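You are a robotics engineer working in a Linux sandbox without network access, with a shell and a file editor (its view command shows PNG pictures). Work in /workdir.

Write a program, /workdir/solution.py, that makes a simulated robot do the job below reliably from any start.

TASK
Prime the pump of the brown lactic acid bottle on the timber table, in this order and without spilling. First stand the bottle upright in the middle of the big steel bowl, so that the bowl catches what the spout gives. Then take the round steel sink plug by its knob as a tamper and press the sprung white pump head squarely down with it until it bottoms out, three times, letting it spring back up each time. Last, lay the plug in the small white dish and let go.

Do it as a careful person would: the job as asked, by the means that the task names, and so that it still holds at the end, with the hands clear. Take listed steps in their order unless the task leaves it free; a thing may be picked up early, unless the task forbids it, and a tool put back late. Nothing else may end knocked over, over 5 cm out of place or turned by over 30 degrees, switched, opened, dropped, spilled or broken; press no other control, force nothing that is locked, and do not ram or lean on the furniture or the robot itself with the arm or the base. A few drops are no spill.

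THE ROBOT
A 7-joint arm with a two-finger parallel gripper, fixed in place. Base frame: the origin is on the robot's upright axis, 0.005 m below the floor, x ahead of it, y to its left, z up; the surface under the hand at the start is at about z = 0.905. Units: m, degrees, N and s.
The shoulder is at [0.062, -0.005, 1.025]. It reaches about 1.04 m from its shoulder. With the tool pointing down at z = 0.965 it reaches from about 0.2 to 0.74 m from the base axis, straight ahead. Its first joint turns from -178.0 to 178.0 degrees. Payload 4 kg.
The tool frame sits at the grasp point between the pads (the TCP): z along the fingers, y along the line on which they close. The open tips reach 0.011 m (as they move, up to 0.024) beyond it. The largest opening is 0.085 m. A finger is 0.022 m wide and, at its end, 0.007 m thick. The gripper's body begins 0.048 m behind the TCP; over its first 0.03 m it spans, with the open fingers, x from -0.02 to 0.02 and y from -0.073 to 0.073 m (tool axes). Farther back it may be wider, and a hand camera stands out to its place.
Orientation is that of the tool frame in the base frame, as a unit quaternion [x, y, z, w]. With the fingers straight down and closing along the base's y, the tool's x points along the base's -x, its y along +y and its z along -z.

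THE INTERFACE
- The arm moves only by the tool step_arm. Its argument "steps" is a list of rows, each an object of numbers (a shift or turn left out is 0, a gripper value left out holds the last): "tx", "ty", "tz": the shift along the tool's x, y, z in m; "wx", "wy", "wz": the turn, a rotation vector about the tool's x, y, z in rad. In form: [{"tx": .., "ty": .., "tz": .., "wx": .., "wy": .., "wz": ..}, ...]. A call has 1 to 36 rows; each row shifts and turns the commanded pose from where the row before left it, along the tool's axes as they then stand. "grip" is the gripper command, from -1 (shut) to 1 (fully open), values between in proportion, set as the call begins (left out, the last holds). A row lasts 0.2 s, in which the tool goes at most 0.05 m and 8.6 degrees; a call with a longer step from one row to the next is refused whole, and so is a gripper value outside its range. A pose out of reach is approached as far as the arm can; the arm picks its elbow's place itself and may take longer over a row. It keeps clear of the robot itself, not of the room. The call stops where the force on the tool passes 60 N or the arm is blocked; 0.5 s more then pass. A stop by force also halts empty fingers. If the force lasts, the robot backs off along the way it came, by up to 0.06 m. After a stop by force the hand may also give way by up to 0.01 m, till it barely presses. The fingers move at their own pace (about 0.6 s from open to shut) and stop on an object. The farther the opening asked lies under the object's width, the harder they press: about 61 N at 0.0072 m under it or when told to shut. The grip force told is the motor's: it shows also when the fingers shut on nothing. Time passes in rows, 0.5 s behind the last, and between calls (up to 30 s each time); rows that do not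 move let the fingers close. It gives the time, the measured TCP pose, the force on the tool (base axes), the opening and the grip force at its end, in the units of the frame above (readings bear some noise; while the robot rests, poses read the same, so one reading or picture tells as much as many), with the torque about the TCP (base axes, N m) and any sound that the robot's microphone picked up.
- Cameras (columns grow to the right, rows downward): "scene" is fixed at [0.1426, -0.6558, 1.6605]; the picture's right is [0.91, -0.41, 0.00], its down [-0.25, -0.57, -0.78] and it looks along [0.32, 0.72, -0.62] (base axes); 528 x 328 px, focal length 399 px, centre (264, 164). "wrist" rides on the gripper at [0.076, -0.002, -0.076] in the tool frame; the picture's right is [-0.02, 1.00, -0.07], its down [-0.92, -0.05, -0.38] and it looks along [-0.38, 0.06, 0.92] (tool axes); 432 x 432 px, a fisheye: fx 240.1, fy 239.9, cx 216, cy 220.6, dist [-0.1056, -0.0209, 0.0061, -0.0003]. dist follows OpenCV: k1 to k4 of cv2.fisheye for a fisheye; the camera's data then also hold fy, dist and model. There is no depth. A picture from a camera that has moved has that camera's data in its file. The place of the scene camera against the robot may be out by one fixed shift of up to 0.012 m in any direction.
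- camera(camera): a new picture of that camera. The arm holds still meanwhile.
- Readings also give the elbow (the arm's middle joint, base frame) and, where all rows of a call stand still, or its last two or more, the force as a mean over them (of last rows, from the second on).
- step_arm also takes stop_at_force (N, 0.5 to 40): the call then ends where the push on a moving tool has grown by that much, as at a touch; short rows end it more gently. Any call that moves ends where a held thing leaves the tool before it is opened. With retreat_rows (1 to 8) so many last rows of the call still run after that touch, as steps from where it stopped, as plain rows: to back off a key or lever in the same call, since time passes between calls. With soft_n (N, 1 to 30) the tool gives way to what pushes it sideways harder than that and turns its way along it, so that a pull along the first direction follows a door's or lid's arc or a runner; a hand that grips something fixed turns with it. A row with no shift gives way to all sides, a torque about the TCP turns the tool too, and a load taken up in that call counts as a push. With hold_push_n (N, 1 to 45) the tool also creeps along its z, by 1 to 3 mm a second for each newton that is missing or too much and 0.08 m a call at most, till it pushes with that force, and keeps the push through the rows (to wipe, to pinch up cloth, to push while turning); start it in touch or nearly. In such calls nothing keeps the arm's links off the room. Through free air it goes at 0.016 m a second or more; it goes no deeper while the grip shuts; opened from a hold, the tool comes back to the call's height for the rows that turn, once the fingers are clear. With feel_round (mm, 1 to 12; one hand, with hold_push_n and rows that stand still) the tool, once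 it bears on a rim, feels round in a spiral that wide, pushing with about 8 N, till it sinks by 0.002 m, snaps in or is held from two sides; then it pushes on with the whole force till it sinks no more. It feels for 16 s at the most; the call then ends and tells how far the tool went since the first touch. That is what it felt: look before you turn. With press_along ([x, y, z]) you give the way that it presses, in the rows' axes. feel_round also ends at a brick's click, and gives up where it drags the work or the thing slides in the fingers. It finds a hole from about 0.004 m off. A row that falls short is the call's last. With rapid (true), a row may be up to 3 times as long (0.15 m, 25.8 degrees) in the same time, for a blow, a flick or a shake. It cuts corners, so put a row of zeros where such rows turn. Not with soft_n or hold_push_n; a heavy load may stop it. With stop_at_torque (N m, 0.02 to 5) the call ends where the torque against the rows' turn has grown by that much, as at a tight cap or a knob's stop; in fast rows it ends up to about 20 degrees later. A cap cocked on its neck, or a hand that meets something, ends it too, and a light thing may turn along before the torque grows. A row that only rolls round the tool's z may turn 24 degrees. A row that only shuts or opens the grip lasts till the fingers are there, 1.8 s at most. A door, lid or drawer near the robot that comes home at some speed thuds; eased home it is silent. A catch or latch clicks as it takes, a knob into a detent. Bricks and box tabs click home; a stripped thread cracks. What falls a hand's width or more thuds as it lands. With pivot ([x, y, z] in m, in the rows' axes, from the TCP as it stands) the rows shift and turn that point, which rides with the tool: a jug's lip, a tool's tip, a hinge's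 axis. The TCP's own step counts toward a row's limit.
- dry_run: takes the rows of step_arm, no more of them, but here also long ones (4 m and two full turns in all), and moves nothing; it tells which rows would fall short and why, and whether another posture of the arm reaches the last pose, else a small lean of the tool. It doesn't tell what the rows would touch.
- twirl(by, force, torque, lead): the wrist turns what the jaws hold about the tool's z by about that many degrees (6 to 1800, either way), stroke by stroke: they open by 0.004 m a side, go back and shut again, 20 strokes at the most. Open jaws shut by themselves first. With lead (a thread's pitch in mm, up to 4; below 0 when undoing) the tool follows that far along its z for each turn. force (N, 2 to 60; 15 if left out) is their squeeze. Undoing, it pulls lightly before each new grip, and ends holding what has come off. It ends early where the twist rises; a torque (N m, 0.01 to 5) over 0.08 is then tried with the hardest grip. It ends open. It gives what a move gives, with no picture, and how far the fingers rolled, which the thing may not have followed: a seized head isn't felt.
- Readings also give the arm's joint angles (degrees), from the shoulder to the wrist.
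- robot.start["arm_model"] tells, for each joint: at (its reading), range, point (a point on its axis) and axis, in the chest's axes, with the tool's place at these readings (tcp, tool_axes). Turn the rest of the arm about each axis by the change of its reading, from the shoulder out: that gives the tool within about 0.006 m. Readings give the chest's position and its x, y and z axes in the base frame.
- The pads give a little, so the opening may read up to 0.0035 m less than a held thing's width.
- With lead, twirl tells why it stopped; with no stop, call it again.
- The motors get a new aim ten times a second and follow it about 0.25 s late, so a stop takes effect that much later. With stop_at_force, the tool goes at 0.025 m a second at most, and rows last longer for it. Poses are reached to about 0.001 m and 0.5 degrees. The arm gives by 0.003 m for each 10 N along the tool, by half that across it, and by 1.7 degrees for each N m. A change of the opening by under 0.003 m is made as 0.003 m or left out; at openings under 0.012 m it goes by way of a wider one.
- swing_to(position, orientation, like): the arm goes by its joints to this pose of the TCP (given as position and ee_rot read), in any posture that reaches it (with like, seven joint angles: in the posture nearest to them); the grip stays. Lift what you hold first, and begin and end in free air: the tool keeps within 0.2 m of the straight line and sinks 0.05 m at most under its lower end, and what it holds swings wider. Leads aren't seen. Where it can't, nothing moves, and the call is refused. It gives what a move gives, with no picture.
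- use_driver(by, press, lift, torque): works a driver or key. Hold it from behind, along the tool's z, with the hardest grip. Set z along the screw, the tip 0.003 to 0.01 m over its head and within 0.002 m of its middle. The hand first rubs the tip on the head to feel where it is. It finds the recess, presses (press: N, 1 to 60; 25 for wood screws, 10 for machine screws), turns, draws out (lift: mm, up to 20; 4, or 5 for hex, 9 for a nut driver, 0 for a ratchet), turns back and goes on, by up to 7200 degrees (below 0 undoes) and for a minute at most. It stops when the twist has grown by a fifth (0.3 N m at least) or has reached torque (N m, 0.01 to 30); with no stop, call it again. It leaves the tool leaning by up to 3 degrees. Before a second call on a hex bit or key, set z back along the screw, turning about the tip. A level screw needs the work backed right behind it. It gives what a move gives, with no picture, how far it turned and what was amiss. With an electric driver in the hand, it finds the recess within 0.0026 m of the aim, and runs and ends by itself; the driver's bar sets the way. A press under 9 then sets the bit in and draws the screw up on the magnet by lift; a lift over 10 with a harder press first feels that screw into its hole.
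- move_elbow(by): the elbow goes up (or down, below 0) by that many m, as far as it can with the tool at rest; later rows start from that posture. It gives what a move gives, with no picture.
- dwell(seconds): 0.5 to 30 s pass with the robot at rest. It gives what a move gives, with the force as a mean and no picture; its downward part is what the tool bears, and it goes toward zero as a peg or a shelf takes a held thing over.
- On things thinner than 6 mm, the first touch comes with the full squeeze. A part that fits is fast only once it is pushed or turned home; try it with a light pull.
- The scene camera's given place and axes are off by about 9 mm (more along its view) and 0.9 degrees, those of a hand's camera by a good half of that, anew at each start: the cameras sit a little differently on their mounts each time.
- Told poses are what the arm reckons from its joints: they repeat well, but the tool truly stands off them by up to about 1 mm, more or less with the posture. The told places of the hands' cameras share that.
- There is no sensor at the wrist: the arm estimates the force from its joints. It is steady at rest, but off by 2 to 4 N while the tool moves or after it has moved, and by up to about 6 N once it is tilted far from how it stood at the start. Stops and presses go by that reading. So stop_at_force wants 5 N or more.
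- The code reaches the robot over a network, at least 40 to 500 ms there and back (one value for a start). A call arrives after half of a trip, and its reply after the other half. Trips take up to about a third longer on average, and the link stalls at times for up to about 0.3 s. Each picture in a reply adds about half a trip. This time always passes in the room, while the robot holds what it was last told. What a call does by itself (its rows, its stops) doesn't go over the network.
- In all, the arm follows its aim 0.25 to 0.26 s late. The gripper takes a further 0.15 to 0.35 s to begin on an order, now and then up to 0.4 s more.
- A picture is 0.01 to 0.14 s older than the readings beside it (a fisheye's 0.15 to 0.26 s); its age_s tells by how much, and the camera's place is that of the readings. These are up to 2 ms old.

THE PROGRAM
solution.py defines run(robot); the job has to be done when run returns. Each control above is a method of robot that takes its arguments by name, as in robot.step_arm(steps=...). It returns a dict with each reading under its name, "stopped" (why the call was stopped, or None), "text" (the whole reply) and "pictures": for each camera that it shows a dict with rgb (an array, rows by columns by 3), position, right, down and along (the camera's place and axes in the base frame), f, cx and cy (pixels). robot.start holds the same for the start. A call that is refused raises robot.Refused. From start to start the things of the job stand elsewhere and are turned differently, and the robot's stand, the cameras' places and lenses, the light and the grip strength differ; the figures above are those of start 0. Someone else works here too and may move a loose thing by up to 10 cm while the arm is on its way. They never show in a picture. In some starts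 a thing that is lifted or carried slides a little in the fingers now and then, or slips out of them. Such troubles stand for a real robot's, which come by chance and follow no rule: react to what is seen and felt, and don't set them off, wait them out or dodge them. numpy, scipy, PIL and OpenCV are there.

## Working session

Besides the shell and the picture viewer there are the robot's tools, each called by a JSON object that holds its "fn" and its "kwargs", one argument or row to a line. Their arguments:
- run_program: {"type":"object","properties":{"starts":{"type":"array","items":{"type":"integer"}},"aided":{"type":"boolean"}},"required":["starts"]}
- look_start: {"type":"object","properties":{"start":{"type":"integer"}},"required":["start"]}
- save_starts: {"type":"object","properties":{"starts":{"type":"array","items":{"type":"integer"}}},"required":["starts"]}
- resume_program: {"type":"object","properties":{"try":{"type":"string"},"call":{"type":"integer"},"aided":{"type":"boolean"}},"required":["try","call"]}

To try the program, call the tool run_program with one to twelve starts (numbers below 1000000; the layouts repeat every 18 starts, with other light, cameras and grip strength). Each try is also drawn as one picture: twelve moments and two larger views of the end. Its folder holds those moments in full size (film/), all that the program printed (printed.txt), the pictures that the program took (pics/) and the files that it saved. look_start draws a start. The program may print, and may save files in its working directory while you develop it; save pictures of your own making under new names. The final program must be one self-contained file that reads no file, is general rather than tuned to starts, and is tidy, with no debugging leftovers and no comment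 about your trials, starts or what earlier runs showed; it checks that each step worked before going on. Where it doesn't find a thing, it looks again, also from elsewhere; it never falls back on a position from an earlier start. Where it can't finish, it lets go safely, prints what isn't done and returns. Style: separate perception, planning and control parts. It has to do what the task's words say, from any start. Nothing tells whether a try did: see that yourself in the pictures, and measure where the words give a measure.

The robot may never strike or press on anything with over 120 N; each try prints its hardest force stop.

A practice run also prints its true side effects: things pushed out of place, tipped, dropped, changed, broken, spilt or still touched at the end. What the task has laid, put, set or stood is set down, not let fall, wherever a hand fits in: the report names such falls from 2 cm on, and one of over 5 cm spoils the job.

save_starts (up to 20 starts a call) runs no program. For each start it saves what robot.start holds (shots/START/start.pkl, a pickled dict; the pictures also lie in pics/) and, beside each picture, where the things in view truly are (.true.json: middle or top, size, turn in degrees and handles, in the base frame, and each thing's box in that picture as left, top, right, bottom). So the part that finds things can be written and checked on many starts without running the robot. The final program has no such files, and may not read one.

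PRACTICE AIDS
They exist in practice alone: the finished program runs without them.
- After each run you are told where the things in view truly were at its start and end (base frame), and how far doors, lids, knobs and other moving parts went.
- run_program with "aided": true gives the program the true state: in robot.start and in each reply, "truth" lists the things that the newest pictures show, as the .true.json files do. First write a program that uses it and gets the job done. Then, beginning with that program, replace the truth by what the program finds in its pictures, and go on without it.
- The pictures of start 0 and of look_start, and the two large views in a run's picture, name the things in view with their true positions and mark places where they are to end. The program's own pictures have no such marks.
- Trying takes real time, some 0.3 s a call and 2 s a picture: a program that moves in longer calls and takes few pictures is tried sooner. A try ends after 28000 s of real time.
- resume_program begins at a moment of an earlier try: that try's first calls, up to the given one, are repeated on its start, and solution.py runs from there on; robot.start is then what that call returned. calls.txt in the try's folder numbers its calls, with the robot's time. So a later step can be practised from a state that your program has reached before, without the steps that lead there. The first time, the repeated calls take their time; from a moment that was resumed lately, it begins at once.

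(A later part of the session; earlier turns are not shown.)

```bash
cd /workdir; wc -l dev/p1_perception.py dev/p2_rest.py dev/p3_debug.py; cat dev/p1_perception.py
```

```text
  412 dev/p1_perception.py
  617 dev/p2_rest.py
   30 dev/p3_debug.py
 1059 total
"""Prime the pump of the lactic acid bottle over the steel bowl, with the sink plug as a tamper.

Perception fits the round outlines of the things in pictures of the hand camera, planning turns
their places into poses of the hand, control moves the arm, and the job runs and checks the steps.
Lengths are in m, angles in degrees and forces in N; places are in the base frame.
"""
import itertools
from dataclasses import dataclass, replace

import cv2
import numpy as np
from scipy import ndimage
from scipy.optimize import least_squares
from scipy.spatial.transform import Rotation

UP = np.array([0.0, 0.0, 1.0])


class Trouble(Exception):
    """A step of the job cannot be finished."""


@dataclass(frozen=True)
class Pose:
    """A pose of the tool."""
    position: np.ndarray
    rotation: Rotation

    def shifted(self, by):
        return Pose(self.position + by, self.rotation)

    def at_height(self, z):
        return self.shifted((z - self.position[2]) * UP)

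    def to_base(self, points):
        return self.position + self.rotation.apply(points)

    def to_tool(self, points):
        return self.rotation.inv().apply(points - self.position)


def level_directions(count):
    angles = np.linspace(0, 2 * np.pi, count, endpoint=False)
    return np.stack([np.cos(angles), np.sin(angles), np.zeros(count)], axis=1)


def level_distance(a, b):
    return float(np.linalg.norm((a - b)[:2]))


# ------------------------------------------------------------------------------------------------
# Perception
# ------------------------------------------------------------------------------------------------

@dataclass(frozen=True)
class Shape:
    """An upright round thing at its nominal size."""
    name: str
    rings: tuple        # (radius, height over the foot) of the circles that make up its outline
    tint: tuple         # weights of red, green and blue under which it outshines its background
    band: float         # the tint is compared this part of the radius inside and outside
    bulk: tuple = ()    # further circles that hide what lies behind it


PUMP_TOP = 0.156
PUMP_TRAVEL = 0.013
SPOUT_HEIGHT = 0.149
HEAD_RINGS = ((0.0155, 0.153), (0.013, PUMP_TOP), (0.0155, 0.142))
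COLLAR_RINGS = ((0.018, 0.123), (0.018, 0.105), (0.0175, 0.101))
SHOULDER_RING = (0.033, 0.087)
BODY_RINGS = ((0.04, 0.077), (0.04, 0.04), (0.04, 0.004))

BOTTLE = Shape("bottle", HEAD_RINGS + COLLAR_RINGS, (-0.4, 0, 1), 0.4, BODY_RINGS)
BOTTLE_PRESSED = replace(BOTTLE, rings=tuple((radius, height - PUMP_TRAVEL)
                                             for radius, height in HEAD_RINGS) + COLLAR_RINGS)
BOTTLE_BODY = Shape("bottle's body", BODY_RINGS, (0.6, 0, -1), 0.2)
BOWL = Shape("bowl", ((0.1, 0.0905),), (-1, 0, 1), 0.08)
PLUG = Shape("plug", ((0.034, 0.003),), (-1, 0, 1), 0.2, ((0.011, 0.027),))
DISH = Shape("dish", ((0.0402, 0.022),), (-0.6, 0, 1), 0.15)

MOUNT_SPREAD = np.array([0.004] * 3 + [np.radians(0.5)] * 3)
SIZE_SPREAD = 0.03


@dataclass(frozen=True)
class Thing:
    """A shape at a place: foot is the middle of its underside."""
    shape: Shape
    foot: np.ndarray
    scale: float = 1.0

    @property
    def rings(self):
        return self.scale * np.array(self.shape.rings)

    def at(self, foot):
        return replace(self, foot=np.array(foot, float))

    def point(self, height):
        return self.foot + self.scale * height * UP

    def circle(self, radius, height, count=36):
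        return self.point(height) + self.scale * radius * level_directions(count)


def hand_boxes(opening):
    """Corners of boxes round the gripper's body, links and pads, in the tool frame."""
    half = opening / 2
    tip = 0.025 - 0.013 * (opening / 0.085) ** 2
    spans = [((-0.04, 0.024), (-0.045, 0.045), (-0.075, -0.046))]
    for side in (-1, 1):
        spans.append(((-0.012, 0.012), (side * half, side * (half + 0.009)), (tip - 0.04, tip)))
        spans.append(((-0.012, 0.012), (side * half, side * (half + 0.016)),
                      (tip - 0.04, tip - 0.008)))
        spans.append(((-0.02, 0.02), (side * (half - 0.004), side * (half + 0.03)),
                      (-0.075, tip - 0.036)))
        spans.append(((-0.02, 0.02), (side * min(half, 0.01), side * 0.073), (-0.075, tip - 0.055)))
    return [np.array(list(itertools.product(*[np.linspace(*span, 3) for span in box])))
            for box in spans]


class View:
    """A picture of the fisheye hand camera. Mount corrects the camera's told place and axes."""

    def __init__(self, picture, pose, opening, mount):
        rgb = picture["rgb"].astype(np.float32)
        self.rgb = rgb / max(np.percentile(rgb[..., 0], 80), 1.0)
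        self.pose = pose
        self.focal = np.array([picture["f"], picture["fy"]])
        self.centre = np.array([picture["cx"], picture["cy"]]) - 0.5
        self._angles = np.linspace(0, 1.3, 400)
        self._radii = self._angles * np.polyval([*picture["dist"][::-1], 1], self._angles ** 2)
        self._told_origin = np.array(picture["position"])
        self._told_axes = np.array([picture[axis] for axis in ("right", "down", "along")])
        self.remount(mount)

        rows, columns = np.indices(rgb.shape[:2])
        off_axis = np.linalg.norm((np.dstack([columns, rows]) - self.centre) / self.focal, axis=2)
        self.clear = (off_axis < np.interp(1.1, self._angles, self._radii)).astype(np.uint8)
        for box in hand_boxes(opening):
            self._mask(pose.to_base(box))

    def remount(self, mount):
        self.origin = self._told_origin + mount[:3] @ self._told_axes
        self.axes = Rotation.from_rotvec(mount[3:]).as_matrix() @ self._told_axes

    def project(self, points):
        local = (points - self.origin) @ self.axes.T
        across = np.maximum(np.hypot(local[..., 0], local[..., 1]), 1e-12)
        radius = np.interp(np.arctan2(across, local[..., 2]), self._angles, self._radii)
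        return self.centre + self.focal * local[..., :2] * (radius / across)[..., None]

    def rays(self, pixels):
        """Unit rays through the pixels, in the camera's own axes."""
        flat = (pixels - self.centre) / self.focal
        radius = np.maximum(np.linalg.norm(flat, axis=1), 1e-12)
        angle = np.interp(radius, self._radii, self._angles)
        return np.column_stack([flat * (np.sin(angle) / radius)[:, None], np.cos(angle)])

    def hide(self, thing):
        """Leave out the part of the picture that the thing covers."""
        rings = thing.shape.rings + thing.shape.bulk
        self._mask(np.vstack([thing.circle(*ring) for ring in rings]))

    def _mask(self, points):
        hull = cv2.convexHull(np.round(self.project(points)).astype(np.int32))
        cv2.fillConvexPoly(self.clear, hull, 0)
        cv2.polylines(self.clear, [hull], True, 0, 4)

    def tinted(self, shape):
        return self.rgb @ np.array(shape.tint, np.float32)

    def sees(self, pixels):
        return sample(self.clear, pixels, order=0) > 0

    def colours(self, points):
        """The colours of those of the points that are in sight."""
        pixels = self.project(points)
        columns, rows = np.round(pixels[self.sees(pixels)]).astype(int).T
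        return self.rgb[rows, columns]


def sample(image, pixels, order=1):
    return ndimage.map_coordinates(image, [pixels[..., 1], pixels[..., 0]], order=order)


@dataclass(frozen=True)
class Sighting:
    """A thing as fitted to one view."""
    thing: Thing
    view: View
    rays: np.ndarray    # through the edge points that lie on its outline
    support: float      # the part of the outline in sight that has such an edge


def outline_gaps(view, rays, thing):
    """By how many pixels each of the camera's rays passes outside the thing's outline."""
    rays = rays @ view.axes
    radii, heights = thing.rings.T
    reach = (thing.foot[2] + heights - view.origin[2]) / np.minimum(rays[:, 2:], -1e-3)
    hits = view.origin[:2] + reach[..., None] * rays[:, None, :2]
    gaps = (np.linalg.norm(hits - thing.foot[:2], axis=2) - radii) / reach
    return view.focal[0] * gaps.min(axis=1)


def outline(view, thing, count=90):
    """The pixels of the thing's outline, with their outward normals."""
    points = np.vstack([thing.circle(*ring, count) for ring in thing.shape.rings])
    onward = np.tile(np.cross(UP, level_directions(count)), (len(thing.rings), 1))
    pixels = view.project(points)
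    tangents = view.project(points + 1e-4 * onward) - pixels
    normals = tangents[:, ::-1] * [-1, 1]
    normals /= np.maximum(np.linalg.norm(normals, axis=1, keepdims=True), 1e-12)
    outermost = outline_gaps(view, view.rays(pixels), thing) > -0.05
    return pixels[outermost], normals[outermost]


def trace_edges(view, thing, window):
    """Rays through the sharpest fall of the tint within so many pixels across the outline.

    Also gives the number of outline points in sight, which is 0 if too few are.
    """
    pixels, normals = outline(view, thing)
    pitch = 0.25
    offsets = np.arange(-window - 2, window + 2 + pitch, pitch)
    lines = pixels[:, None] + offsets[:, None] * normals[:, None]
    in_sight = view.sees(lines[:, np.abs(offsets) <= 2]).all(axis=1)
    if in_sight.sum() < max(0.2 * len(pixels), 12):
        return np.zeros((0, 3)), 0
    pixels, normals, lines = pixels[in_sight], normals[in_sight], lines[in_sight]
    profiles = sample(view.tinted(thing.shape), lines)
    fall = -ndimage.gaussian_filter1d(profiles, 0.8 / pitch, order=1, mode="nearest") / pitch
    is_peak = (fall >= np.roll(fall, 1, axis=1)) & (fall >= np.roll(fall, -1, axis=1))
    fall *= is_peak & (np.abs(offsets) <= window) & view.sees(lines)
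    edges = pixels + offsets[fall.argmax(axis=1), None] * normals
    return view.rays(edges[fall.max(axis=1) > 0.035]), len(pixels)


def fit_outline(view, thing, free_height=False):
    """Move the thing until its outline lies on the picture's edges; None if it finds too few."""
    radius, height = thing.shape.rings[0]
    distance = np.linalg.norm(thing.point(height) - view.origin)
    first_window = np.clip(0.3 * radius * view.focal[0] / distance, 4, 10)
    axes = np.eye(3)[:3 if free_height else 2] * distance / view.focal[0]
    for window, softness in ((first_window, 2.0), (4, 1.0), (2.5, 0.5)):
        rays, in_sight = trace_edges(view, thing, window)
        if len(rays) < 12:
            return None
        fit = least_squares(lambda x: outline_gaps(view, rays, thing.at(thing.foot + x @ axes)),
                            np.zeros(len(axes)), loss="cauchy", f_scale=softness, max_nfev=30)
        thing = thing.at(thing.foot + fit.x @ axes)
    on_outline = np.abs(fit.fun) < 1.2
    return Sighting(thing, view, rays[on_outline], on_outline.sum() / in_sight)


def looks_right(view, thing):
    """Whether the colours within the outline are those of the thing."""
    radius, height = thing.shape.rings[0]
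    parts = (0.7, 0.8, 0.9) if thing.shape is BOWL else (0.15, 0.3, 0.45, 0.6, 0.75)
    inside = view.colours(np.vstack([thing.circle(part * radius, height) for part in parts]))
    if len(inside) < 10:
        return True
    red, green, blue = inside.T
    if np.mean((blue > 0.6 * red) & (red > 0.6 * green)) < 0.6:
        return False
    darkest, brightest = np.percentile(green, [5, 90])
    white = darkest > 0.4 and darkest > 0.65 * brightest
    if thing.shape is BOTTLE:
        red, green, blue = view.colours(thing.circle(*SHOULDER_RING)).T
        brown = (blue < 0.45 * red) & (green < 0.55 * brightest)
        return white and brown.sum() > 0.35 * len(brown)
    return white == (thing.shape is DISH)


def confirm(view, thing, free_height=False):
    """The sighting of a thing that stands about where it is expected, else None."""
    seen = fit_outline(view, thing, free_height)
    if seen is None or seen.support < 0.55 or not looks_right(view, seen.thing):
        return None
    distance = np.linalg.norm(thing.point(thing.shape.rings[0][1]) - view.origin)
    return seen if abs(seen.thing.foot[2] - thing.foot[2]) < 0.012 + 0.1 * distance else None


def candidates(view, thing, spread, most=6):
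    """Places up to spread from the thing's where a disc of its size and tint shows, best first."""
    radius, height = thing.rings[0]
    cell = min(radius / 6, 0.004)
    count = int((spread + 1.5 * radius) / cell)
    shifts = np.zeros((2 * count + 1, 2 * count + 1, 3))
    shifts[..., :2] = cell * (np.moveaxis(np.indices(shifts.shape[:2]), 0, 2) - count)
    pixels = view.project(thing.foot + height * UP + shifts)
    tint = sample(cv2.GaussianBlur(view.tinted(thing.shape), (0, 0), 0.8), pixels)
    tint[~view.sees(pixels)] = np.nan

    directions = level_directions(32)[:, :2]
    votes, voters = np.zeros(tint.shape), np.zeros(tint.shape)
    for direction in directions:
        inner, outer = (np.roll(tint, np.round(-direction * part * radius / cell).astype(int), (0, 1))
                        for part in (1 - thing.shape.band, 1 + thing.shape.band))
        votes += np.nan_to_num(np.tanh((inner - outer) / 0.25))
        voters += ~np.isnan(inner - outer)
    score = votes / np.maximum(voters, 0.4 * len(directions))
    score[np.abs(shifts).max(axis=2) > spread] = 0
    peaks = (score > 0.35) & (score == ndimage.maximum_filter(score, int(radius / cell)))
    return [thing.at(thing.foot + shift) for shift in shifts[peaks][np.argsort(-score[peaks])[:most]]]


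def search(view, thing, spread, free_height=False):
    """All sightings of such a thing up to spread from its place, the best first."""
    found = [confirm(view, candidate, free_height) for candidate in candidates(view, thing, spread)]
    return sorted(filter(None, found), key=lambda seen: -len(seen.rays))


def agreeing_sightings(views, thing, spread):
    """The best set of sightings, one for each view, that show such a thing at one place."""
    def on_level(seen):
        middle = seen.thing.point(thing.shape.rings[0][1]) - seen.view.origin
        return seen.thing.foot + middle * (thing.foot[2] - seen.thing.foot[2]) / middle[2]

    found = [search(view, thing, spread, free_height=True) for view in views]
    best = []
    for anchor in itertools.chain(*found):
        near = [[seen for seen in row if level_distance(on_level(seen), on_level(anchor)) < 0.025]
                for row in found]
        group = [row[0] for row in near if row]
        if sum(seen.support for seen in group) > sum(seen.support for seen in best):
            best = group
    return [replace(seen, thing=thing.at(on_level(seen))) for seen in best]


def adjust(groups, mount):
    """Fit the camera's mount, the table's height and the things to all their sightings at once.

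    Each group holds the sightings of one thing at one place on the table. Gives the mount, the
    table's height, a thing for each group and each sighting's misfit in pixels.
    """
    firsts = [group[0].thing for group in groups]
    table = np.mean([thing.foot[2] for thing in firsts])
    start = np.concatenate([mount, [table], *[[*thing.foot, thing.scale, 0] for thing in firsts]])
    units = np.concatenate([MOUNT_SPREAD, [0.001], np.tile([0.001] * 3 + [0.01, 0.3], len(groups))])
    views = {seen.view for group in groups for seen in group}

    def things_of(values):
        return [Thing(first.shape, row[:3], row[3])
                for first, row in zip(firsts, values[7:].reshape(-1, 5))]

    def gaps_of(values):
        for view in views:
            view.remount(values[:6])
        return [[outline_gaps(seen.view, seen.rays, thing) - blur for seen in group]
                for group, thing, blur in zip(groups, things_of(values), values[11::5])]

    def residuals(x):
        values = start + x * units
        _, _, feet, scales, blurs = values[7:].reshape(-1, 5).T
        gaps = np.concatenate(list(itertools.chain(*gaps_of(values))))
        return np.concatenate([0.5 * gaps / (1 + gaps ** 2) ** 0.25, values[:6] / MOUNT_SPREAD,
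                               (feet - values[6]) / 0.001, (scales - 1) / SIZE_SPREAD, blurs / 0.3])

    values = start + units * least_squares(residuals, np.zeros(len(start)), max_nfev=60).x
    misfits = [[float(np.sqrt(np.mean(gaps ** 2))) for gaps in row] for row in gaps_of(values)]
    return values[:6], values[6], things_of(values), misfits


def spout_direction(view, bottle):
    """The level direction in which the spout points, or None if it does not show."""
    directions = level_directions(120)
    lines = bottle.point(SPOUT_HEIGHT) + np.linspace(0.025, 0.07, 12)[:, None] * directions[:, None]
    aside = 0.008 * np.cross(UP, directions)[:, None]
    tint = view.tinted(BOTTLE)
    on, left, right = (sample(tint, view.project(lines + side * aside)) for side in (0, 1, -1))
    ridge = np.median(on - np.maximum(left, right), axis=1)
    return directions[ridge.argmax()] if ridge.max() > 0.08 else None


def sight_held(view, thing, slides):
    """A held thing as the view shows it, given how far it may have slid down; None if unclear."""
    fits = [fit_outline(view, thing.at(thing.foot - slide * UP), free_height=True)
            for slide in slides]
    fits = [seen for seen in fits if seen and seen.support > 0.65
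            and level_distance(seen.thing.foot, thing.foot) < 0.008
            and -0.008 < thing.foot[2] - seen.thing.foot[2] < max(slides) + 0.008]
    return max(fits, key=lambda seen: seen.support).thing if fits else None


def head_is_up(view, bottle):
    """Whether the pump's outline fits better with its head up than with its head down."""
    up, down = (fit_outline(view, replace(bottle, shape=shape))
                for shape in (BOTTLE, BOTTLE_PRESSED))
    return up is not None and (down is None or up.support > down.support)


def leans(view, bottle):
    """Whether the pump shows clearly off the middle of the bottle's body."""
    body = fit_outline(view, replace(bottle, shape=BOTTLE_BODY))
    return bool(body and body.support > 0.55
                and level_distance(body.thing.foot, bottle.foot) > 0.005)


def plug_shows_in(view, dish):
    """Whether the dish's rim is unbroken and steel covers its white middle."""
    rim = fit_outline(view, dish)
    return bool(rim and rim.support > 0.55 and looks_right(
        view, Thing(PLUG, rim.thing.point(DISH.rings[0][1]))))


def clutter(view, points):
    """For each row of points, how much the picture there is crossed by edges, from 0 to 1."""
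    edges = ndimage.gaussian_gradient_magnitude(view.tinted(PLUG), 1.2) > 0.025
    pixels = view.project(points)
    return (sample(ndimage.maximum_filter(edges, 7).astype(np.float32), pixels)
            * view.sees(pixels)).mean(axis=-1)
```

```bash
cd /workdir; cat dev/p2_rest.py; cat dev/p3_debug.py
```

```text
# ------------------------------------------------------------------------------------------------
# Planning
# ------------------------------------------------------------------------------------------------

@dataclass(frozen=True)
class Grip:
    """How a thing is handled: the bottle by the pump's fixed collar, the plug by its knob."""
    height: float       # of the gripped part over the foot
    width: float        # of the gripped part
    opening: float      # of the fingers on their way to and from it
    carry: float        # height of the foot over the table while it is carried
    slack: float        # how far it may slide down in the fingers


GRIPS = {BOTTLE: Grip(0.1165, 0.036, 0.07, 0.165, 0.013),
         PLUG: Grip(0.0232, 0.021, 0.045, 0.195, 0.012)}
SEAT_HEIGHT = {BOWL: 0.004, DISH: 0.0195}       # where the bottle and the plug come to rest
STOPS_OVER_SEAT = {BOWL: (0.115, 0.06, 0.02), DISH: (0.055, 0.018)}
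STOPS_OVER_GRIP = (0.09, 0.05, 0.025, 0.0)
PAD_DEPTH = 0.012           # a gripped part lies this far beyond the TCP
NOMINAL_TABLE = 0.90        # only for the first search; the true height is measured
CLEAR_HEIGHT = 0.22         # over the table, for the empty hand
SWING_HEIGHT = 0.28
LEANS = (20, 24, 27, 30)    # of the hand away from the robot; the camera then looks straight down
PEEK_BACK = 0.09            # a held thing stays this far back so that the camera sees past it
SEARCH_MIDDLE = np.array([0.55, 0.0, 0.0])
SEARCH_SPREAD = 0.75
SURVEYS = ((0.44, 0.36, (45, 22, 0, -22)),      # radius, height and headings of the hand
           (0.34, 0.32, (-35, -10, 15, 40, 62)),
           (0.54, 0.30, (55, 33, 11, -11, -33)))
CALIBRATION_VIEWS = ((0, 20, 0, 0.24),          # turn, lean, roll, camera's height over the pump
                     (50, 20, 20, 0.18), (0, 0, 0, 0.16), (-60, 20, -20, 0.18), (0, 45, 0, 0.18))


def hand_rotation(heading, lean, roll=0.0):
    """Fingers down and leaning toward the heading, with the camera on that side."""
    return (Rotation.from_euler("z", heading, degrees=True) * Rotation.from_quat([1, 0, 0, 0])
            * Rotation.from_euler("YX", [lean, roll], degrees=True))


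def ahead(heading):
    return np.array([np.cos(np.radians(heading)), np.sin(np.radians(heading)), 0.0])


def pose_with(tool_point, place, rotation):
    """The pose that brings a point of the tool frame to a place."""
    return Pose(place - rotation.apply(tool_point), rotation)


def between(a, b, part):
    turn = (b.rotation * a.rotation.inv()).as_rotvec()
    return Pose(a.position + part * (b.position - a.position),
                Rotation.from_rotvec(part * turn) * a.rotation)


class Planner:
    """Chooses poses of the hand that suit the arm and leave room for the things around."""

    def __init__(self, start, pose):
        model = start["arm_model"]
        shoulder, elbow, wrist = np.array(model["point"])[[1, 3, 5]]
        self.shoulder = shoulder + start["chest position"]
        self.arm_length = np.linalg.norm(elbow - shoulder) + np.linalg.norm(wrist - elbow)
        self.hand_length = np.linalg.norm(model["tcp"] - wrist)
        self.camera = pose.to_tool(start["pictures"]["wrist"]["position"])

    def heading_to(self, place):
        x, y, _ = place - self.shoulder
        return np.degrees(np.arctan2(y, x))

    def plain_posture(self, pose):
        """Joint angles with the elbow up and the arm in one plane."""
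        return [float(self.heading_to(pose.position)), 10, 0, 75, 0, 75, 0]

    def reaches(self, pose):
        stretch = np.linalg.norm(pose.to_base([0, 0, -self.hand_length]) - self.shoulder)
        return 0.36 < stretch / self.arm_length < 0.97

    def lean_for(self, *places):
        """The least lean with which the TCP gets to all of the places."""
        return next((lean for lean in LEANS if all(
            self.reaches(Pose(place, hand_rotation(self.heading_to(place), lean)))
            for place in places)), LEANS[-1])

    def within_reach(self, pose):
        """The pose, drawn toward the robot as far as needed."""
        back = -ahead(self.heading_to(pose.position))
        options = [pose.shifted(by * back) for by in np.arange(0, 0.3, 0.01)]
        return next(filter(self.reaches, options), pose)

    def survey(self, index, table):
        radius, height, headings = SURVEYS[index]
        return [Pose(self.shoulder + radius * ahead(heading), hand_rotation(heading, LEANS[0]))
                .at_height(table + height) for heading in headings]

    def calibration(self, bottle):
        heading = self.heading_to(bottle.foot)
        return [self.within_reach(pose_with(self.camera, bottle.point(PUMP_TOP) + height * UP,
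                                            hand_rotation(heading + turn, lean, roll)))
                for turn, lean, roll, height in CALIBRATION_VIEWS]

    def overhead(self, place, z):
        """The empty hand at height z, with the camera over the place."""
        rotation = hand_rotation(self.heading_to(place), LEANS[0])
        return self.within_reach(pose_with(self.camera, place, rotation).at_height(z))

    def peek(self, place, z, lean):
        """The loaded hand at height z, short of the place."""
        heading = self.heading_to(place)
        return self.within_reach(
            Pose(place - PEEK_BACK * ahead(heading), hand_rotation(heading, lean)).at_height(z))

    def roomy_rotation(self, view, place, lean, bowl, spout=None):
        """The hand's rotation at a place that keeps its flanks clear of other things.

        With a spout, the fingers stay on either side of it.
        """
        liked = self.heading_to(place if spout is None else bowl.foot)
        turns = np.arange(-90, 91, 10)
        rotations = [hand_rotation(liked + turn, lean) for turn in turns]
        flank = list(itertools.product((-0.025, 0, 0.025), (-0.075, -0.06, 0.06, 0.075),
                                       (-0.07, -0.04)))
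        flanks = np.array([place + rotation.apply(flank) for rotation in rotations])
        cost = clutter(view, flanks) + 0.25 * (turns / 60) ** 2
        radius, height = bowl.rings[0]
        off_rim = np.abs(np.linalg.norm((flanks - bowl.foot)[..., :2], axis=2) - radius)
        low = flanks[..., 2] < bowl.foot[2] + height + 0.02
        cost += 100 * (low * np.maximum(0.015 - off_rim, 0)).max(axis=1)
        cost += [0 if self.reaches(Pose(place, rotation))
                 and self.reaches(Pose(place + 0.12 * UP, rotation)) else 5
                 for rotation in rotations]
        if spout is not None:
            cost += [0 if abs(ahead(liked + turn) @ spout) > np.cos(np.radians(25)) else 3
                     for turn in turns]
        return rotations[int(np.argmin(cost))]


# ------------------------------------------------------------------------------------------------
# Control
# ------------------------------------------------------------------------------------------------

ROW_TIME = 0.2
ROW_TURN = 8.0
ROWS_PER_CALL = 34
STILL_ROWS = [{"tx": 0.0}] * 2
FREE_SPEED, CARRY_SPEED, NEAR_SPEED, TOUCH_SPEED = 0.22, 0.12, 0.025, 0.008
BUMP_FORCE, TOUCH_FORCE, PRESS_LIMIT = 7.0, 5.5, 52.0


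class Arm:
    """Moves the tool to poses of the base frame. Aim is the pose that is commanded."""

    def __init__(self, robot):
        self.robot = robot
        self.state = robot.start
        self.aim = self.pose

    @property
    def pose(self):
        return Pose(np.array(self.state["position"]), Rotation.from_quat(self.state["ee_rot"]))

    @property
    def opening(self):
        return self.state["opening"]

    @property
    def upward_force(self):
        return self.state.get("mean force", self.state["wrist_force"])[2]

    @property
    def twisted(self):
        return abs(self.state["joint angles"][2]) > 35

    def picture(self):
        return self.robot.camera(camera="wrist")["pictures"]["wrist"]

    def grip(self, opening):
        command = float(np.clip(2 * opening / 0.085 - 1, -1, 1))
        self.state = self.robot.step_arm(steps=STILL_ROWS * 2, grip=command)

    def _rows(self, path):
        rows = []
        for a, b in zip([self.aim] + path, path):
            step = [*a.to_tool(b.position), *(a.rotation.inv() * b.rotation).as_rotvec()]
            rows.append(dict(zip(("tx", "ty", "tz", "wx", "wy", "wz"), map(float, step))))
        return rows

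    def _line(self, target, speed):
        """Poses for the rows of a straight move; a fast one begins and ends gently."""
        turn = np.degrees((target.rotation * self.aim.rotation.inv()).magnitude())
        rows = max(np.linalg.norm(target.position - self.aim.position) / (speed * ROW_TIME),
                   turn / ROW_TURN, 1)
        paces = [1.0] * int(np.ceil(rows))
        if speed > NEAR_SPEED:
            paces = [0.3, 0.7] + paces[1:] + [0.7, 0.3]
        return [between(self.aim, target, part) for part in np.cumsum(paces) / sum(paces)]

    def follow(self, path, **stops):
        """Go through the poses, a row for each. False if the arm was stopped or fell short."""
        for first in range(0, len(path), ROWS_PER_CALL):
            part = path[first:first + ROWS_PER_CALL]
            self.state = self.robot.step_arm(steps=self._rows(part) + STILL_ROWS, **stops)
            if self.state["stopped"] or "out of reach" in self.state["text"]:
                self.aim = self.pose
                return False
            self.aim = part[-1]
        return True

    def move(self, target, speed, **stops):
        """Go straight to a pose in free air. False if the arm did not get there."""
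        arrived = self.follow(self._line(target, speed), **stops)
        self.aim = between(self.aim, self.pose, 0.4)
        return arrived

    def can_go_straight(self, target):
        reply = self.robot.dry_run(steps=self._rows([target]))
        return "short by" not in reply["text"]

    def swing(self, target, posture):
        try:
            self.state = self.robot.swing_to(position=target.position.tolist(), like=posture,
                                             orientation=target.rotation.as_quat().tolist())
        except self.robot.Refused:
            return False
        self.aim = self.pose
        return not self.state["stopped"] and self.move(target, NEAR_SPEED)

    def feel_toward(self, target, speed, force):
        """Go toward a pose until something is in the way, and tell whether something was.

        The force reading wanders while the arm moves, so a stop counts only if the tool gets no
        farther at the next try.
        """
        for attempt in range(5):
            before = self.pose.position
            if self.move(target, speed if attempt == 0 else TOUCH_SPEED, stop_at_force=force):
                return False
            if attempt > 0 and np.linalg.norm(self.pose.position - before) < 0.002:
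                break
        return True

    def press_home(self, contact):
        """Press straight down until the tool sinks no more, then come back the same way.

        Contact is the pose where the touch is expected. The arm's give under the load is steered
        out, so that the tool neither tilts nor drags. Tells whether the stroke bottomed out.
        """
        path = [self.aim]
        rest = self.upward_force
        touch = contact.position[2]
        readings = []
        bottomed = False
        force = depth = 0.0
        while not bottomed and force < PRESS_LIMIT and depth < PUMP_TRAVEL + 0.018:
            error = (contact.position - self.pose.position) * [1, 1, 0]
            tilt = (contact.rotation * self.pose.rotation.inv()).as_rotvec()
            step = 0.002 if force > 35 else 0.003 if depth > 0.6 * PUMP_TRAVEL else 0.005
            path.append(Pose(self.aim.position + 0.6 * error - step * UP,
                             Rotation.from_rotvec(0.8 * tilt) * self.aim.rotation))
            if len(path) > 60 or not self.follow(path[-1:]):
                self.move(path[0], NEAR_SPEED)
                return False
            z, force = self.pose.position[2], self.upward_force - rest
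            if force > 4:
                touch = max(touch, z + 0.002)
            depth = touch - z
            stalled = any(force - f > 5 and height - z < 0.0005 for height, f in readings)
            bottomed = (stalled and depth > 0.6 * PUMP_TRAVEL
                        or force >= PRESS_LIMIT and (stalled or depth > 0.9 * PUMP_TRAVEL))
            readings.append((z, force))
        self.follow(path[-2::-1])
        return bottomed


# ------------------------------------------------------------------------------------------------
# The job
# ------------------------------------------------------------------------------------------------

STROKES = 3
MOST_SETBACKS = 10
MOVED = 0.005           # a thing seen this far from where it was has been moved
WELL_CENTRED = 0.007    # the bottle's distance from the bowl's middle once it is set down
STILL_CAUGHT = 0.012    # up to this distance the spout is over the bowl


class Setback(Exception):
    """A step went wrong in a way that a fresh attempt can mend."""


@dataclass
class Load:
    """What the fingers hold."""
    thing: Thing        # as it stood before it was lifted
    taken_at: Pose
    lean: float
    foot: np.ndarray    # in the tool frame

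    @property
    def slide(self):
        return self.thing.foot[2] - self.taken_at.to_base(self.foot)[2]


class Job:
    """Runs the steps in their order and checks each of them."""

    def __init__(self, robot):
        self.arm = Arm(robot)
        self.planner = Planner(robot.start, self.arm.pose)
        self.mount = np.zeros(6)
        self.table = NOMINAL_TABLE
        self.things = {}
        self.load = None
        self.bottle_stands = False
        self.strokes = 0
        self.plug_laid = False

    def steps_left(self):
        steps = ((self.bottle_stands, self.stand_bottle, "standing the bottle in the bowl"),
                 (self.strokes == STROKES, self.prime_pump,
                  f"{STROKES - self.strokes} of the {STROKES} pump strokes"),
                 (self.plug_laid, self.lay_plug, "laying the plug in the dish"))
        return [(step, words) for done, step, words in steps if not done]

    def work(self):
        setbacks = 0
        while self.steps_left():
            step = self.steps_left()[0][0] if self.things else self.measure_scene
            try:
                step()
            except Setback as setback:
                setbacks += 1
                if setbacks > MOST_SETBACKS:
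                    raise Trouble(setback) from setback
                print(f"Trying again: {setback}.")
                self.free_hand()

    # Steps

    def measure_scene(self):
        """Find the things, then view the pump from several sides to calibrate the hand camera."""
        groups = self.survey()
        self.mount, self.table, things, _ = adjust(groups, self.mount)
        bottle, bowl = things[:2]
        far_sightings = len(groups[0])
        for pose in [self.planner.overhead(bowl.foot, self.table + SWING_HEIGHT),
                     *self.planner.calibration(bottle)]:
            self.arm.move(pose, FREE_SPEED)
            view = self.look()
            for group, thing in zip(groups, things):
                if level_distance(view.origin, thing.foot) < view.origin[2] - self.table:
                    seen = confirm(view, thing, free_height=True)
                    group += [seen] if seen else search(view, thing, 0.015, free_height=True)[:1]
            self.mount, self.table, things, misfits = adjust(groups, self.mount)
        if len(groups[0]) < far_sightings + 4 or max(itertools.chain(*misfits)) > 2.5:
            self.mount, self.table = np.zeros(6), NOMINAL_TABLE
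            raise Setback("the views of the table do not agree")
        self.things = {thing.shape: thing.at([*thing.foot[:2], self.table]) for thing in things}

    def stand_bottle(self):
        self.pick(BOTTLE)
        self.set_down_in(BOWL)
        self.inspect_bottle(WELL_CENTRED)

    def prime_pump(self):
        self.pick(PLUG)
        bottle = self.inspect_bottle(STILL_CAUGHT)
        while self.strokes < STROKES:
            rotation = hand_rotation(self.planner.heading_to(bottle.foot), self.load.lean)
            contact = pose_with(self.load.foot, bottle.point(PUMP_TOP), rotation)
            self.go(contact.shifted(0.03 * UP))
            self.go(contact.shifted(0.012 * UP))
            if not self.arm.press_home(contact):
                raise Setback("the pump head did not bottom out")
            self.strokes += 1
            bottle = self.inspect_bottle(STILL_CAUGHT)

    def lay_plug(self):
        if self.load is None:
            self.pick(PLUG)
        self.set_down_in(DISH)
        for height in (0.15, CLEAR_HEIGHT, SWING_HEIGHT):
            self.go(self.planner.within_reach(self.arm.aim.at_height(self.table + height)))
            if plug_shows_in(self.look(), self.things[DISH]):
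                break
        else:
            raise Setback("the plug does not show in the dish")
        self.plug_laid = True
        self.inspect_bottle(STILL_CAUGHT)

    # Looking

    def look(self):
        """A new view. It brings the place of a held thing up to date and then leaves that out."""
        view = View(self.arm.picture(), self.arm.pose, self.arm.opening, self.mount)
        if self.load:
            expected = self.load.thing.at(view.pose.to_base(self.load.foot))
            slides = (0, 0.006) if self.holds_well() else np.arange(0, 0.05, 0.008)
            over_dish = level_distance(expected.foot, self.things[DISH].foot) < 0.06
            held = None if over_dish else sight_held(view, expected, slides)
            if held:
                self.load.foot = view.pose.to_tool(held.foot)
            view.hide(held or expected)
        return view

    def survey(self):
        """Sightings of the bottle, the bowl, the plug and the dish from high over the table."""
        views = []
        for index in range(len(SURVEYS)):
            poses = self.planner.survey(index, self.table)
            any(self.swing(pose) for pose in poses)
            for pose in poses:
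                self.arm.move(pose, FREE_SPEED)
                views.append(self.look())
            found = {shape: agreeing_sightings(views, Thing(shape, SEARCH_MIDDLE + self.table * UP),
                                               SEARCH_SPREAD)
                     for shape in (BOTTLE, BOWL, PLUG, DISH)}
            missing = [shape.name for shape, group in found.items() if len(group) < 2]
            if not missing:
                return list(found.values())
        raise Trouble(f"the {' and the '.join(missing)} could not be found")

    def locate(self, shape):
        """Sight a thing where it was last seen, else around there, else anywhere on the table."""
        thing = self.things[shape]
        nearby = [(thing.foot + 0.07 * side, 0.15) for side in (np.zeros(3), *level_directions(3))]
        afar = [(pose.position, 0.4) for pose in self.planner.survey(2, self.table)]
        for place, spread in nearby + afar:
            if self.load:
                self.travel(self.planner.peek(place, self.clear_height(), self.load.lean))
            else:
                self.travel(self.planner.overhead(place, self.table + SWING_HEIGHT))
            view = self.look()
            seen = confirm(view, thing)
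            found = [seen] if seen else search(view, thing.at([*place[:2], thing.foot[2]]), spread)
            if found:
                self.things[shape] = found[0].thing
                return found[0].thing, view
        raise Trouble(f"the {shape.name} could not be found again")

    def recheck(self, shape):
        """The thing as a new view shows it, provided that it has stayed where it was."""
        thing = self.things[shape]
        view = self.look()
        seen = fit_outline(view, thing)
        if not seen or seen.support < 0.5 or level_distance(seen.thing.foot, thing.foot) > MOVED:
            raise Setback(f"the {shape.name} does not show where it was")
        self.things[shape] = seen.thing
        return seen.thing

    def inspect_bottle(self, tolerance):
        """The bottle, once it is seen upright in the middle of the bowl with its pump head up."""
        bottle, view = self.locate(BOTTLE)
        if not head_is_up(view, bottle):
            self.go(self.arm.aim.shifted(-0.03 * ahead(self.planner.heading_to(bottle.foot))))
            if not head_is_up(self.look(), bottle):
                raise Trouble("the pump head has not sprung back up")
        upright = not leans(view, bottle)
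        view.hide(bottle)
        seen = confirm(view, self.things[BOWL])
        bowl = self.things[BOWL] = seen.thing if seen else self.locate(BOWL)[0]
        self.bottle_stands = upright and level_distance(bottle.foot, bowl.foot) < tolerance
        if not self.bottle_stands:
            raise Setback("the bottle is not upright in the middle of the bowl")
        return bottle

    # Moving

    def clear_height(self):
        """The TCP's height at which the hand and its load pass over everything."""
        if self.load is None:
            return self.table + CLEAR_HEIGHT
        hang = -self.load.taken_at.rotation.apply(self.load.foot)[2]
        return self.table + GRIPS[self.load.thing.shape].carry + hang

    def swing(self, pose):
        return self.arm.swing(pose, self.planner.plain_posture(pose))

    def go(self, pose):
        arrived = self.arm.move(pose, CARRY_SPEED if self.load else FREE_SPEED)
        self.check_hold()
        if not arrived:
            raise Setback("the arm did not get where it was sent")

    def rise(self):
        """Go straight up to the clear height, drawing in only where the reach ends."""
        for z in (self.table + 0.15, self.clear_height()):
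            if self.arm.aim.position[2] < z - 0.005:
                self.arm.move(self.planner.within_reach(self.arm.aim.at_height(z)), CARRY_SPEED)
                self.check_hold()

    def travel(self, pose):
        """Go over the things to a high pose, untwisting the arm where it needs that."""
        self.rise()
        if not self.arm.can_go_straight(pose):
            high = self.planner.within_reach(self.arm.aim.at_height(self.clear_height() + 0.06))
            self.arm.move(high, CARRY_SPEED)
            self.swing(high)
        self.go(pose)

    def creep(self, pose):
        """Go slowly to a pose near things, stopping at a touch."""
        touched = self.arm.feel_toward(pose, NEAR_SPEED, BUMP_FORCE)
        self.check_hold()
        if touched:
            raise Setback("the hand met something on its way down")

    # Handling

    def holds_well(self):
        grip = GRIPS[self.load.thing.shape]
        return abs(self.arm.opening - grip.width * self.load.thing.scale) < 0.0036

    def check_hold(self):
        if self.load and (not self.holds_well()
                          or self.load.slide > GRIPS[self.load.thing.shape].slack):
            raise Setback(f"the {self.load.thing.shape.name} is not held as it should be")

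    def pick(self, shape):
        """Come down on the thing in stages, looking at each, then grip and lift it."""
        grip = GRIPS[shape]
        thing, view = self.locate(shape)
        if level_distance(view.origin, thing.foot) > 0.03:
            thing, view = self.locate(shape)
        if self.arm.twisted:
            self.swing(self.arm.aim)
        bowl = self.things[BOWL]
        lean = self.planner.lean_for(bowl.foot + 0.25 * UP, thing.point(grip.height) + 0.12 * UP,
                                     self.things[DISH].foot + 0.15 * UP)
        spout = spout_direction(view, thing) if shape is BOTTLE else None
        view.hide(thing)
        rotation = self.planner.roomy_rotation(view, thing.point(grip.height), lean, bowl, spout)
        self.arm.grip(grip.opening)
        for height in STOPS_OVER_GRIP:
            pose = pose_with([0, 0, PAD_DEPTH], thing.point(grip.height) + height * UP, rotation)
            if height == STOPS_OVER_GRIP[0]:
                self.travel(self.planner.within_reach(pose.at_height(self.clear_height())))
                self.go(pose)
            else:
                self.creep(pose)
            thing = self.recheck(shape)
        self.arm.grip(0.0)
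        self.load = Load(thing, self.arm.pose, lean, self.arm.pose.to_tool(thing.foot) * [1, 0, 1])
        self.check_hold()
        self.go(self.arm.aim.shifted(0.03 * UP))
        self.look()
        self.check_hold()

    def set_down_in(self, shape):
        """Lower the load into the middle of the bowl or dish until that bears it, and let go."""
        vessel, view = self.locate(shape)
        rotation = hand_rotation(self.planner.heading_to(vessel.foot), self.load.lean)
        if shape is DISH:
            view.hide(vessel)
            knob = vessel.point(SEAT_HEIGHT[DISH] + GRIPS[PLUG].height)
            rotation = self.planner.roomy_rotation(view, knob, self.load.lean, self.things[BOWL])

        def over_seat(height):
            return pose_with(self.load.foot, vessel.point(SEAT_HEIGHT[shape]) + height * UP, rotation)

        self.go(self.planner.within_reach(over_seat(0.125)))
        for height in STOPS_OVER_SEAT[shape]:
            self.creep(over_seat(height))
            vessel = self.recheck(shape)
        self.arm.move(over_seat(STOPS_OVER_SEAT[shape][-1] - 0.004), NEAR_SPEED)
        borne = self.arm.feel_toward(over_seat(-0.025), TOUCH_SPEED, TOUCH_FORCE)
        if not borne:
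            raise Setback(f"the {shape.name} was not felt under the {self.load.thing.shape.name}")
        self.let_go(vessel.point(SEAT_HEIGHT[shape])[2])

    def let_go(self, support):
        """Open the fingers round a load that rests at the height of support, and draw them off."""
        thing = self.load.thing
        self.things[thing.shape] = thing.at([*self.arm.pose.to_base(self.load.foot)[:2], support])
        self.load = None
        self.arm.grip(GRIPS[thing.shape].opening)
        self.arm.move(self.arm.aim.shifted(0.06 * UP), CARRY_SPEED)

    def free_hand(self):
        """Put whatever the fingers still hold back where it was taken, and lift the hand clear."""
        if self.load:
            load = self.load
            if self.arm.opening > 0.005:
                self.put_back()
            away = level_distance(self.arm.pose.position, load.taken_at.position) > 0.02
            self.let_go(self.table if away else load.thing.foot[2])
        self.rise()

    def put_back(self):
        home = self.load.taken_at
        if level_distance(self.arm.pose.position, home.position) > 0.005:
            for pose in (self.arm.aim, home):
                self.arm.move(self.planner.within_reach(pose.at_height(self.clear_height())),
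                              CARRY_SPEED)
        self.look()
        lowest = home.position[2] + max(self.load.slide, 0) + 0.005
        if self.holds_well() or self.load.thing.shape is PLUG:
            if self.arm.pose.position[2] > lowest + 0.015:
                self.arm.feel_toward(home.at_height(lowest + 0.01), NEAR_SPEED, BUMP_FORCE)
            self.arm.feel_toward(home.shifted(-0.02 * UP), TOUCH_SPEED, TOUCH_FORCE)
        else:
            # The fingers have the pump head, and bearing down on it would work the pump.
            lowest = max(lowest, home.position[2] + 0.025)
            if self.arm.pose.position[2] > lowest:
                self.arm.move(home.at_height(lowest), TOUCH_SPEED, stop_at_force=TOUCH_FORCE)


def run(robot):
    job = Job(robot)
    try:
        job.work()
        print("Done: the bottle stands in the bowl, its pump is primed and the plug is in the dish.")
    except (Trouble, robot.Refused) as trouble:
        left = ", ".join(words for _, words in job.steps_left()) or "the last check"
        print(f"Stopped: {trouble}. Not done: {left}.")
        job.free_hand()


# ---- development logging
import pickle as _pickle, inspect as _inspect
_run = run
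class _Spy:
    def __init__(s, robot): s.r=robot; s.start=robot.start; s.Refused=robot.Refused; s.out=[]; s.log=[]; s.last=robot.start
    def __getattr__(s, name):
        def call(**kw):
            r=getattr(s.r,name)(**kw)
            f=_inspect.currentframe().f_back; st=[]; job=None
            while f:
                if isinstance(f.f_locals.get('self'),Job): job=f.f_locals['self']; st.append(f.f_code.co_name)
                f=f.f_back
            tag='/'.join(x for x in st[::-1] if x!='work')
            if name=='camera':
                r2=dict(r); r2['state']={k:v for k,v in s.last.items() if k!='pictures'}; r2['tag']=tag
                r2['job']=dict(mount=job.mount,table=job.table,things={k.name:(t.foot,t.scale) for k,t in job.things.items()},load=job.load and (job.load.thing.shape.name,job.load.foot))
                s.out.append(f"PIC {len(s.log)} {tag} "+' '.join(f"{k.name}{np.round(t.foot,4).tolist()}" for k,t in job.things.items())+(f" load{np.round(job.load.foot*1e3,1).tolist()} slide {job.load.slide*1e3:.1f}" if job.load else '')); s.log.append(r2)
            elif name=='dry_run': s.out.append('dry '+r['text'][:100].replace('\n',' '))
            else:
                s.last=r
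                s.out.append(f"{name[:5]} {tag} t{r['clock']} {r['position']} q{r['ee_rot']} F{r.get('mean force',r['wrist_force'])} o{r['opening']} g{r['gripper_force']} J{np.round(r['joint angles']).astype(int).tolist()} {(r['stopped'] or '')[:50]} "+' '.join(f'{k}:{v}' for k,v in r.items() if 'reach' in k or 'sound' in k or 'hear' in k))
            return r
        return call
def run(robot):
    spy=_Spy(robot)
    try: _run(spy)
    finally:
        _pickle.dump(spy.log,open('log.pkl','wb')); open('out.txt','w').write('\n'.join(spy.out)+'\n')
```

```bash
cd /workdir/dev; cat p1_perception.py p2_rest.py p3_debug.py > ../solution.py; cat p1_perception.py p2_rest.py > sol.py; python3 -c "import sol"; ls ../runs
```

```text
002_start7
003_start14
004_start1
005_start0
005_start1
005_start2
005_start3
005_start4
005_start5
006_start24
006_start26
006_start27
006_start29
006_start32
006_start34
```

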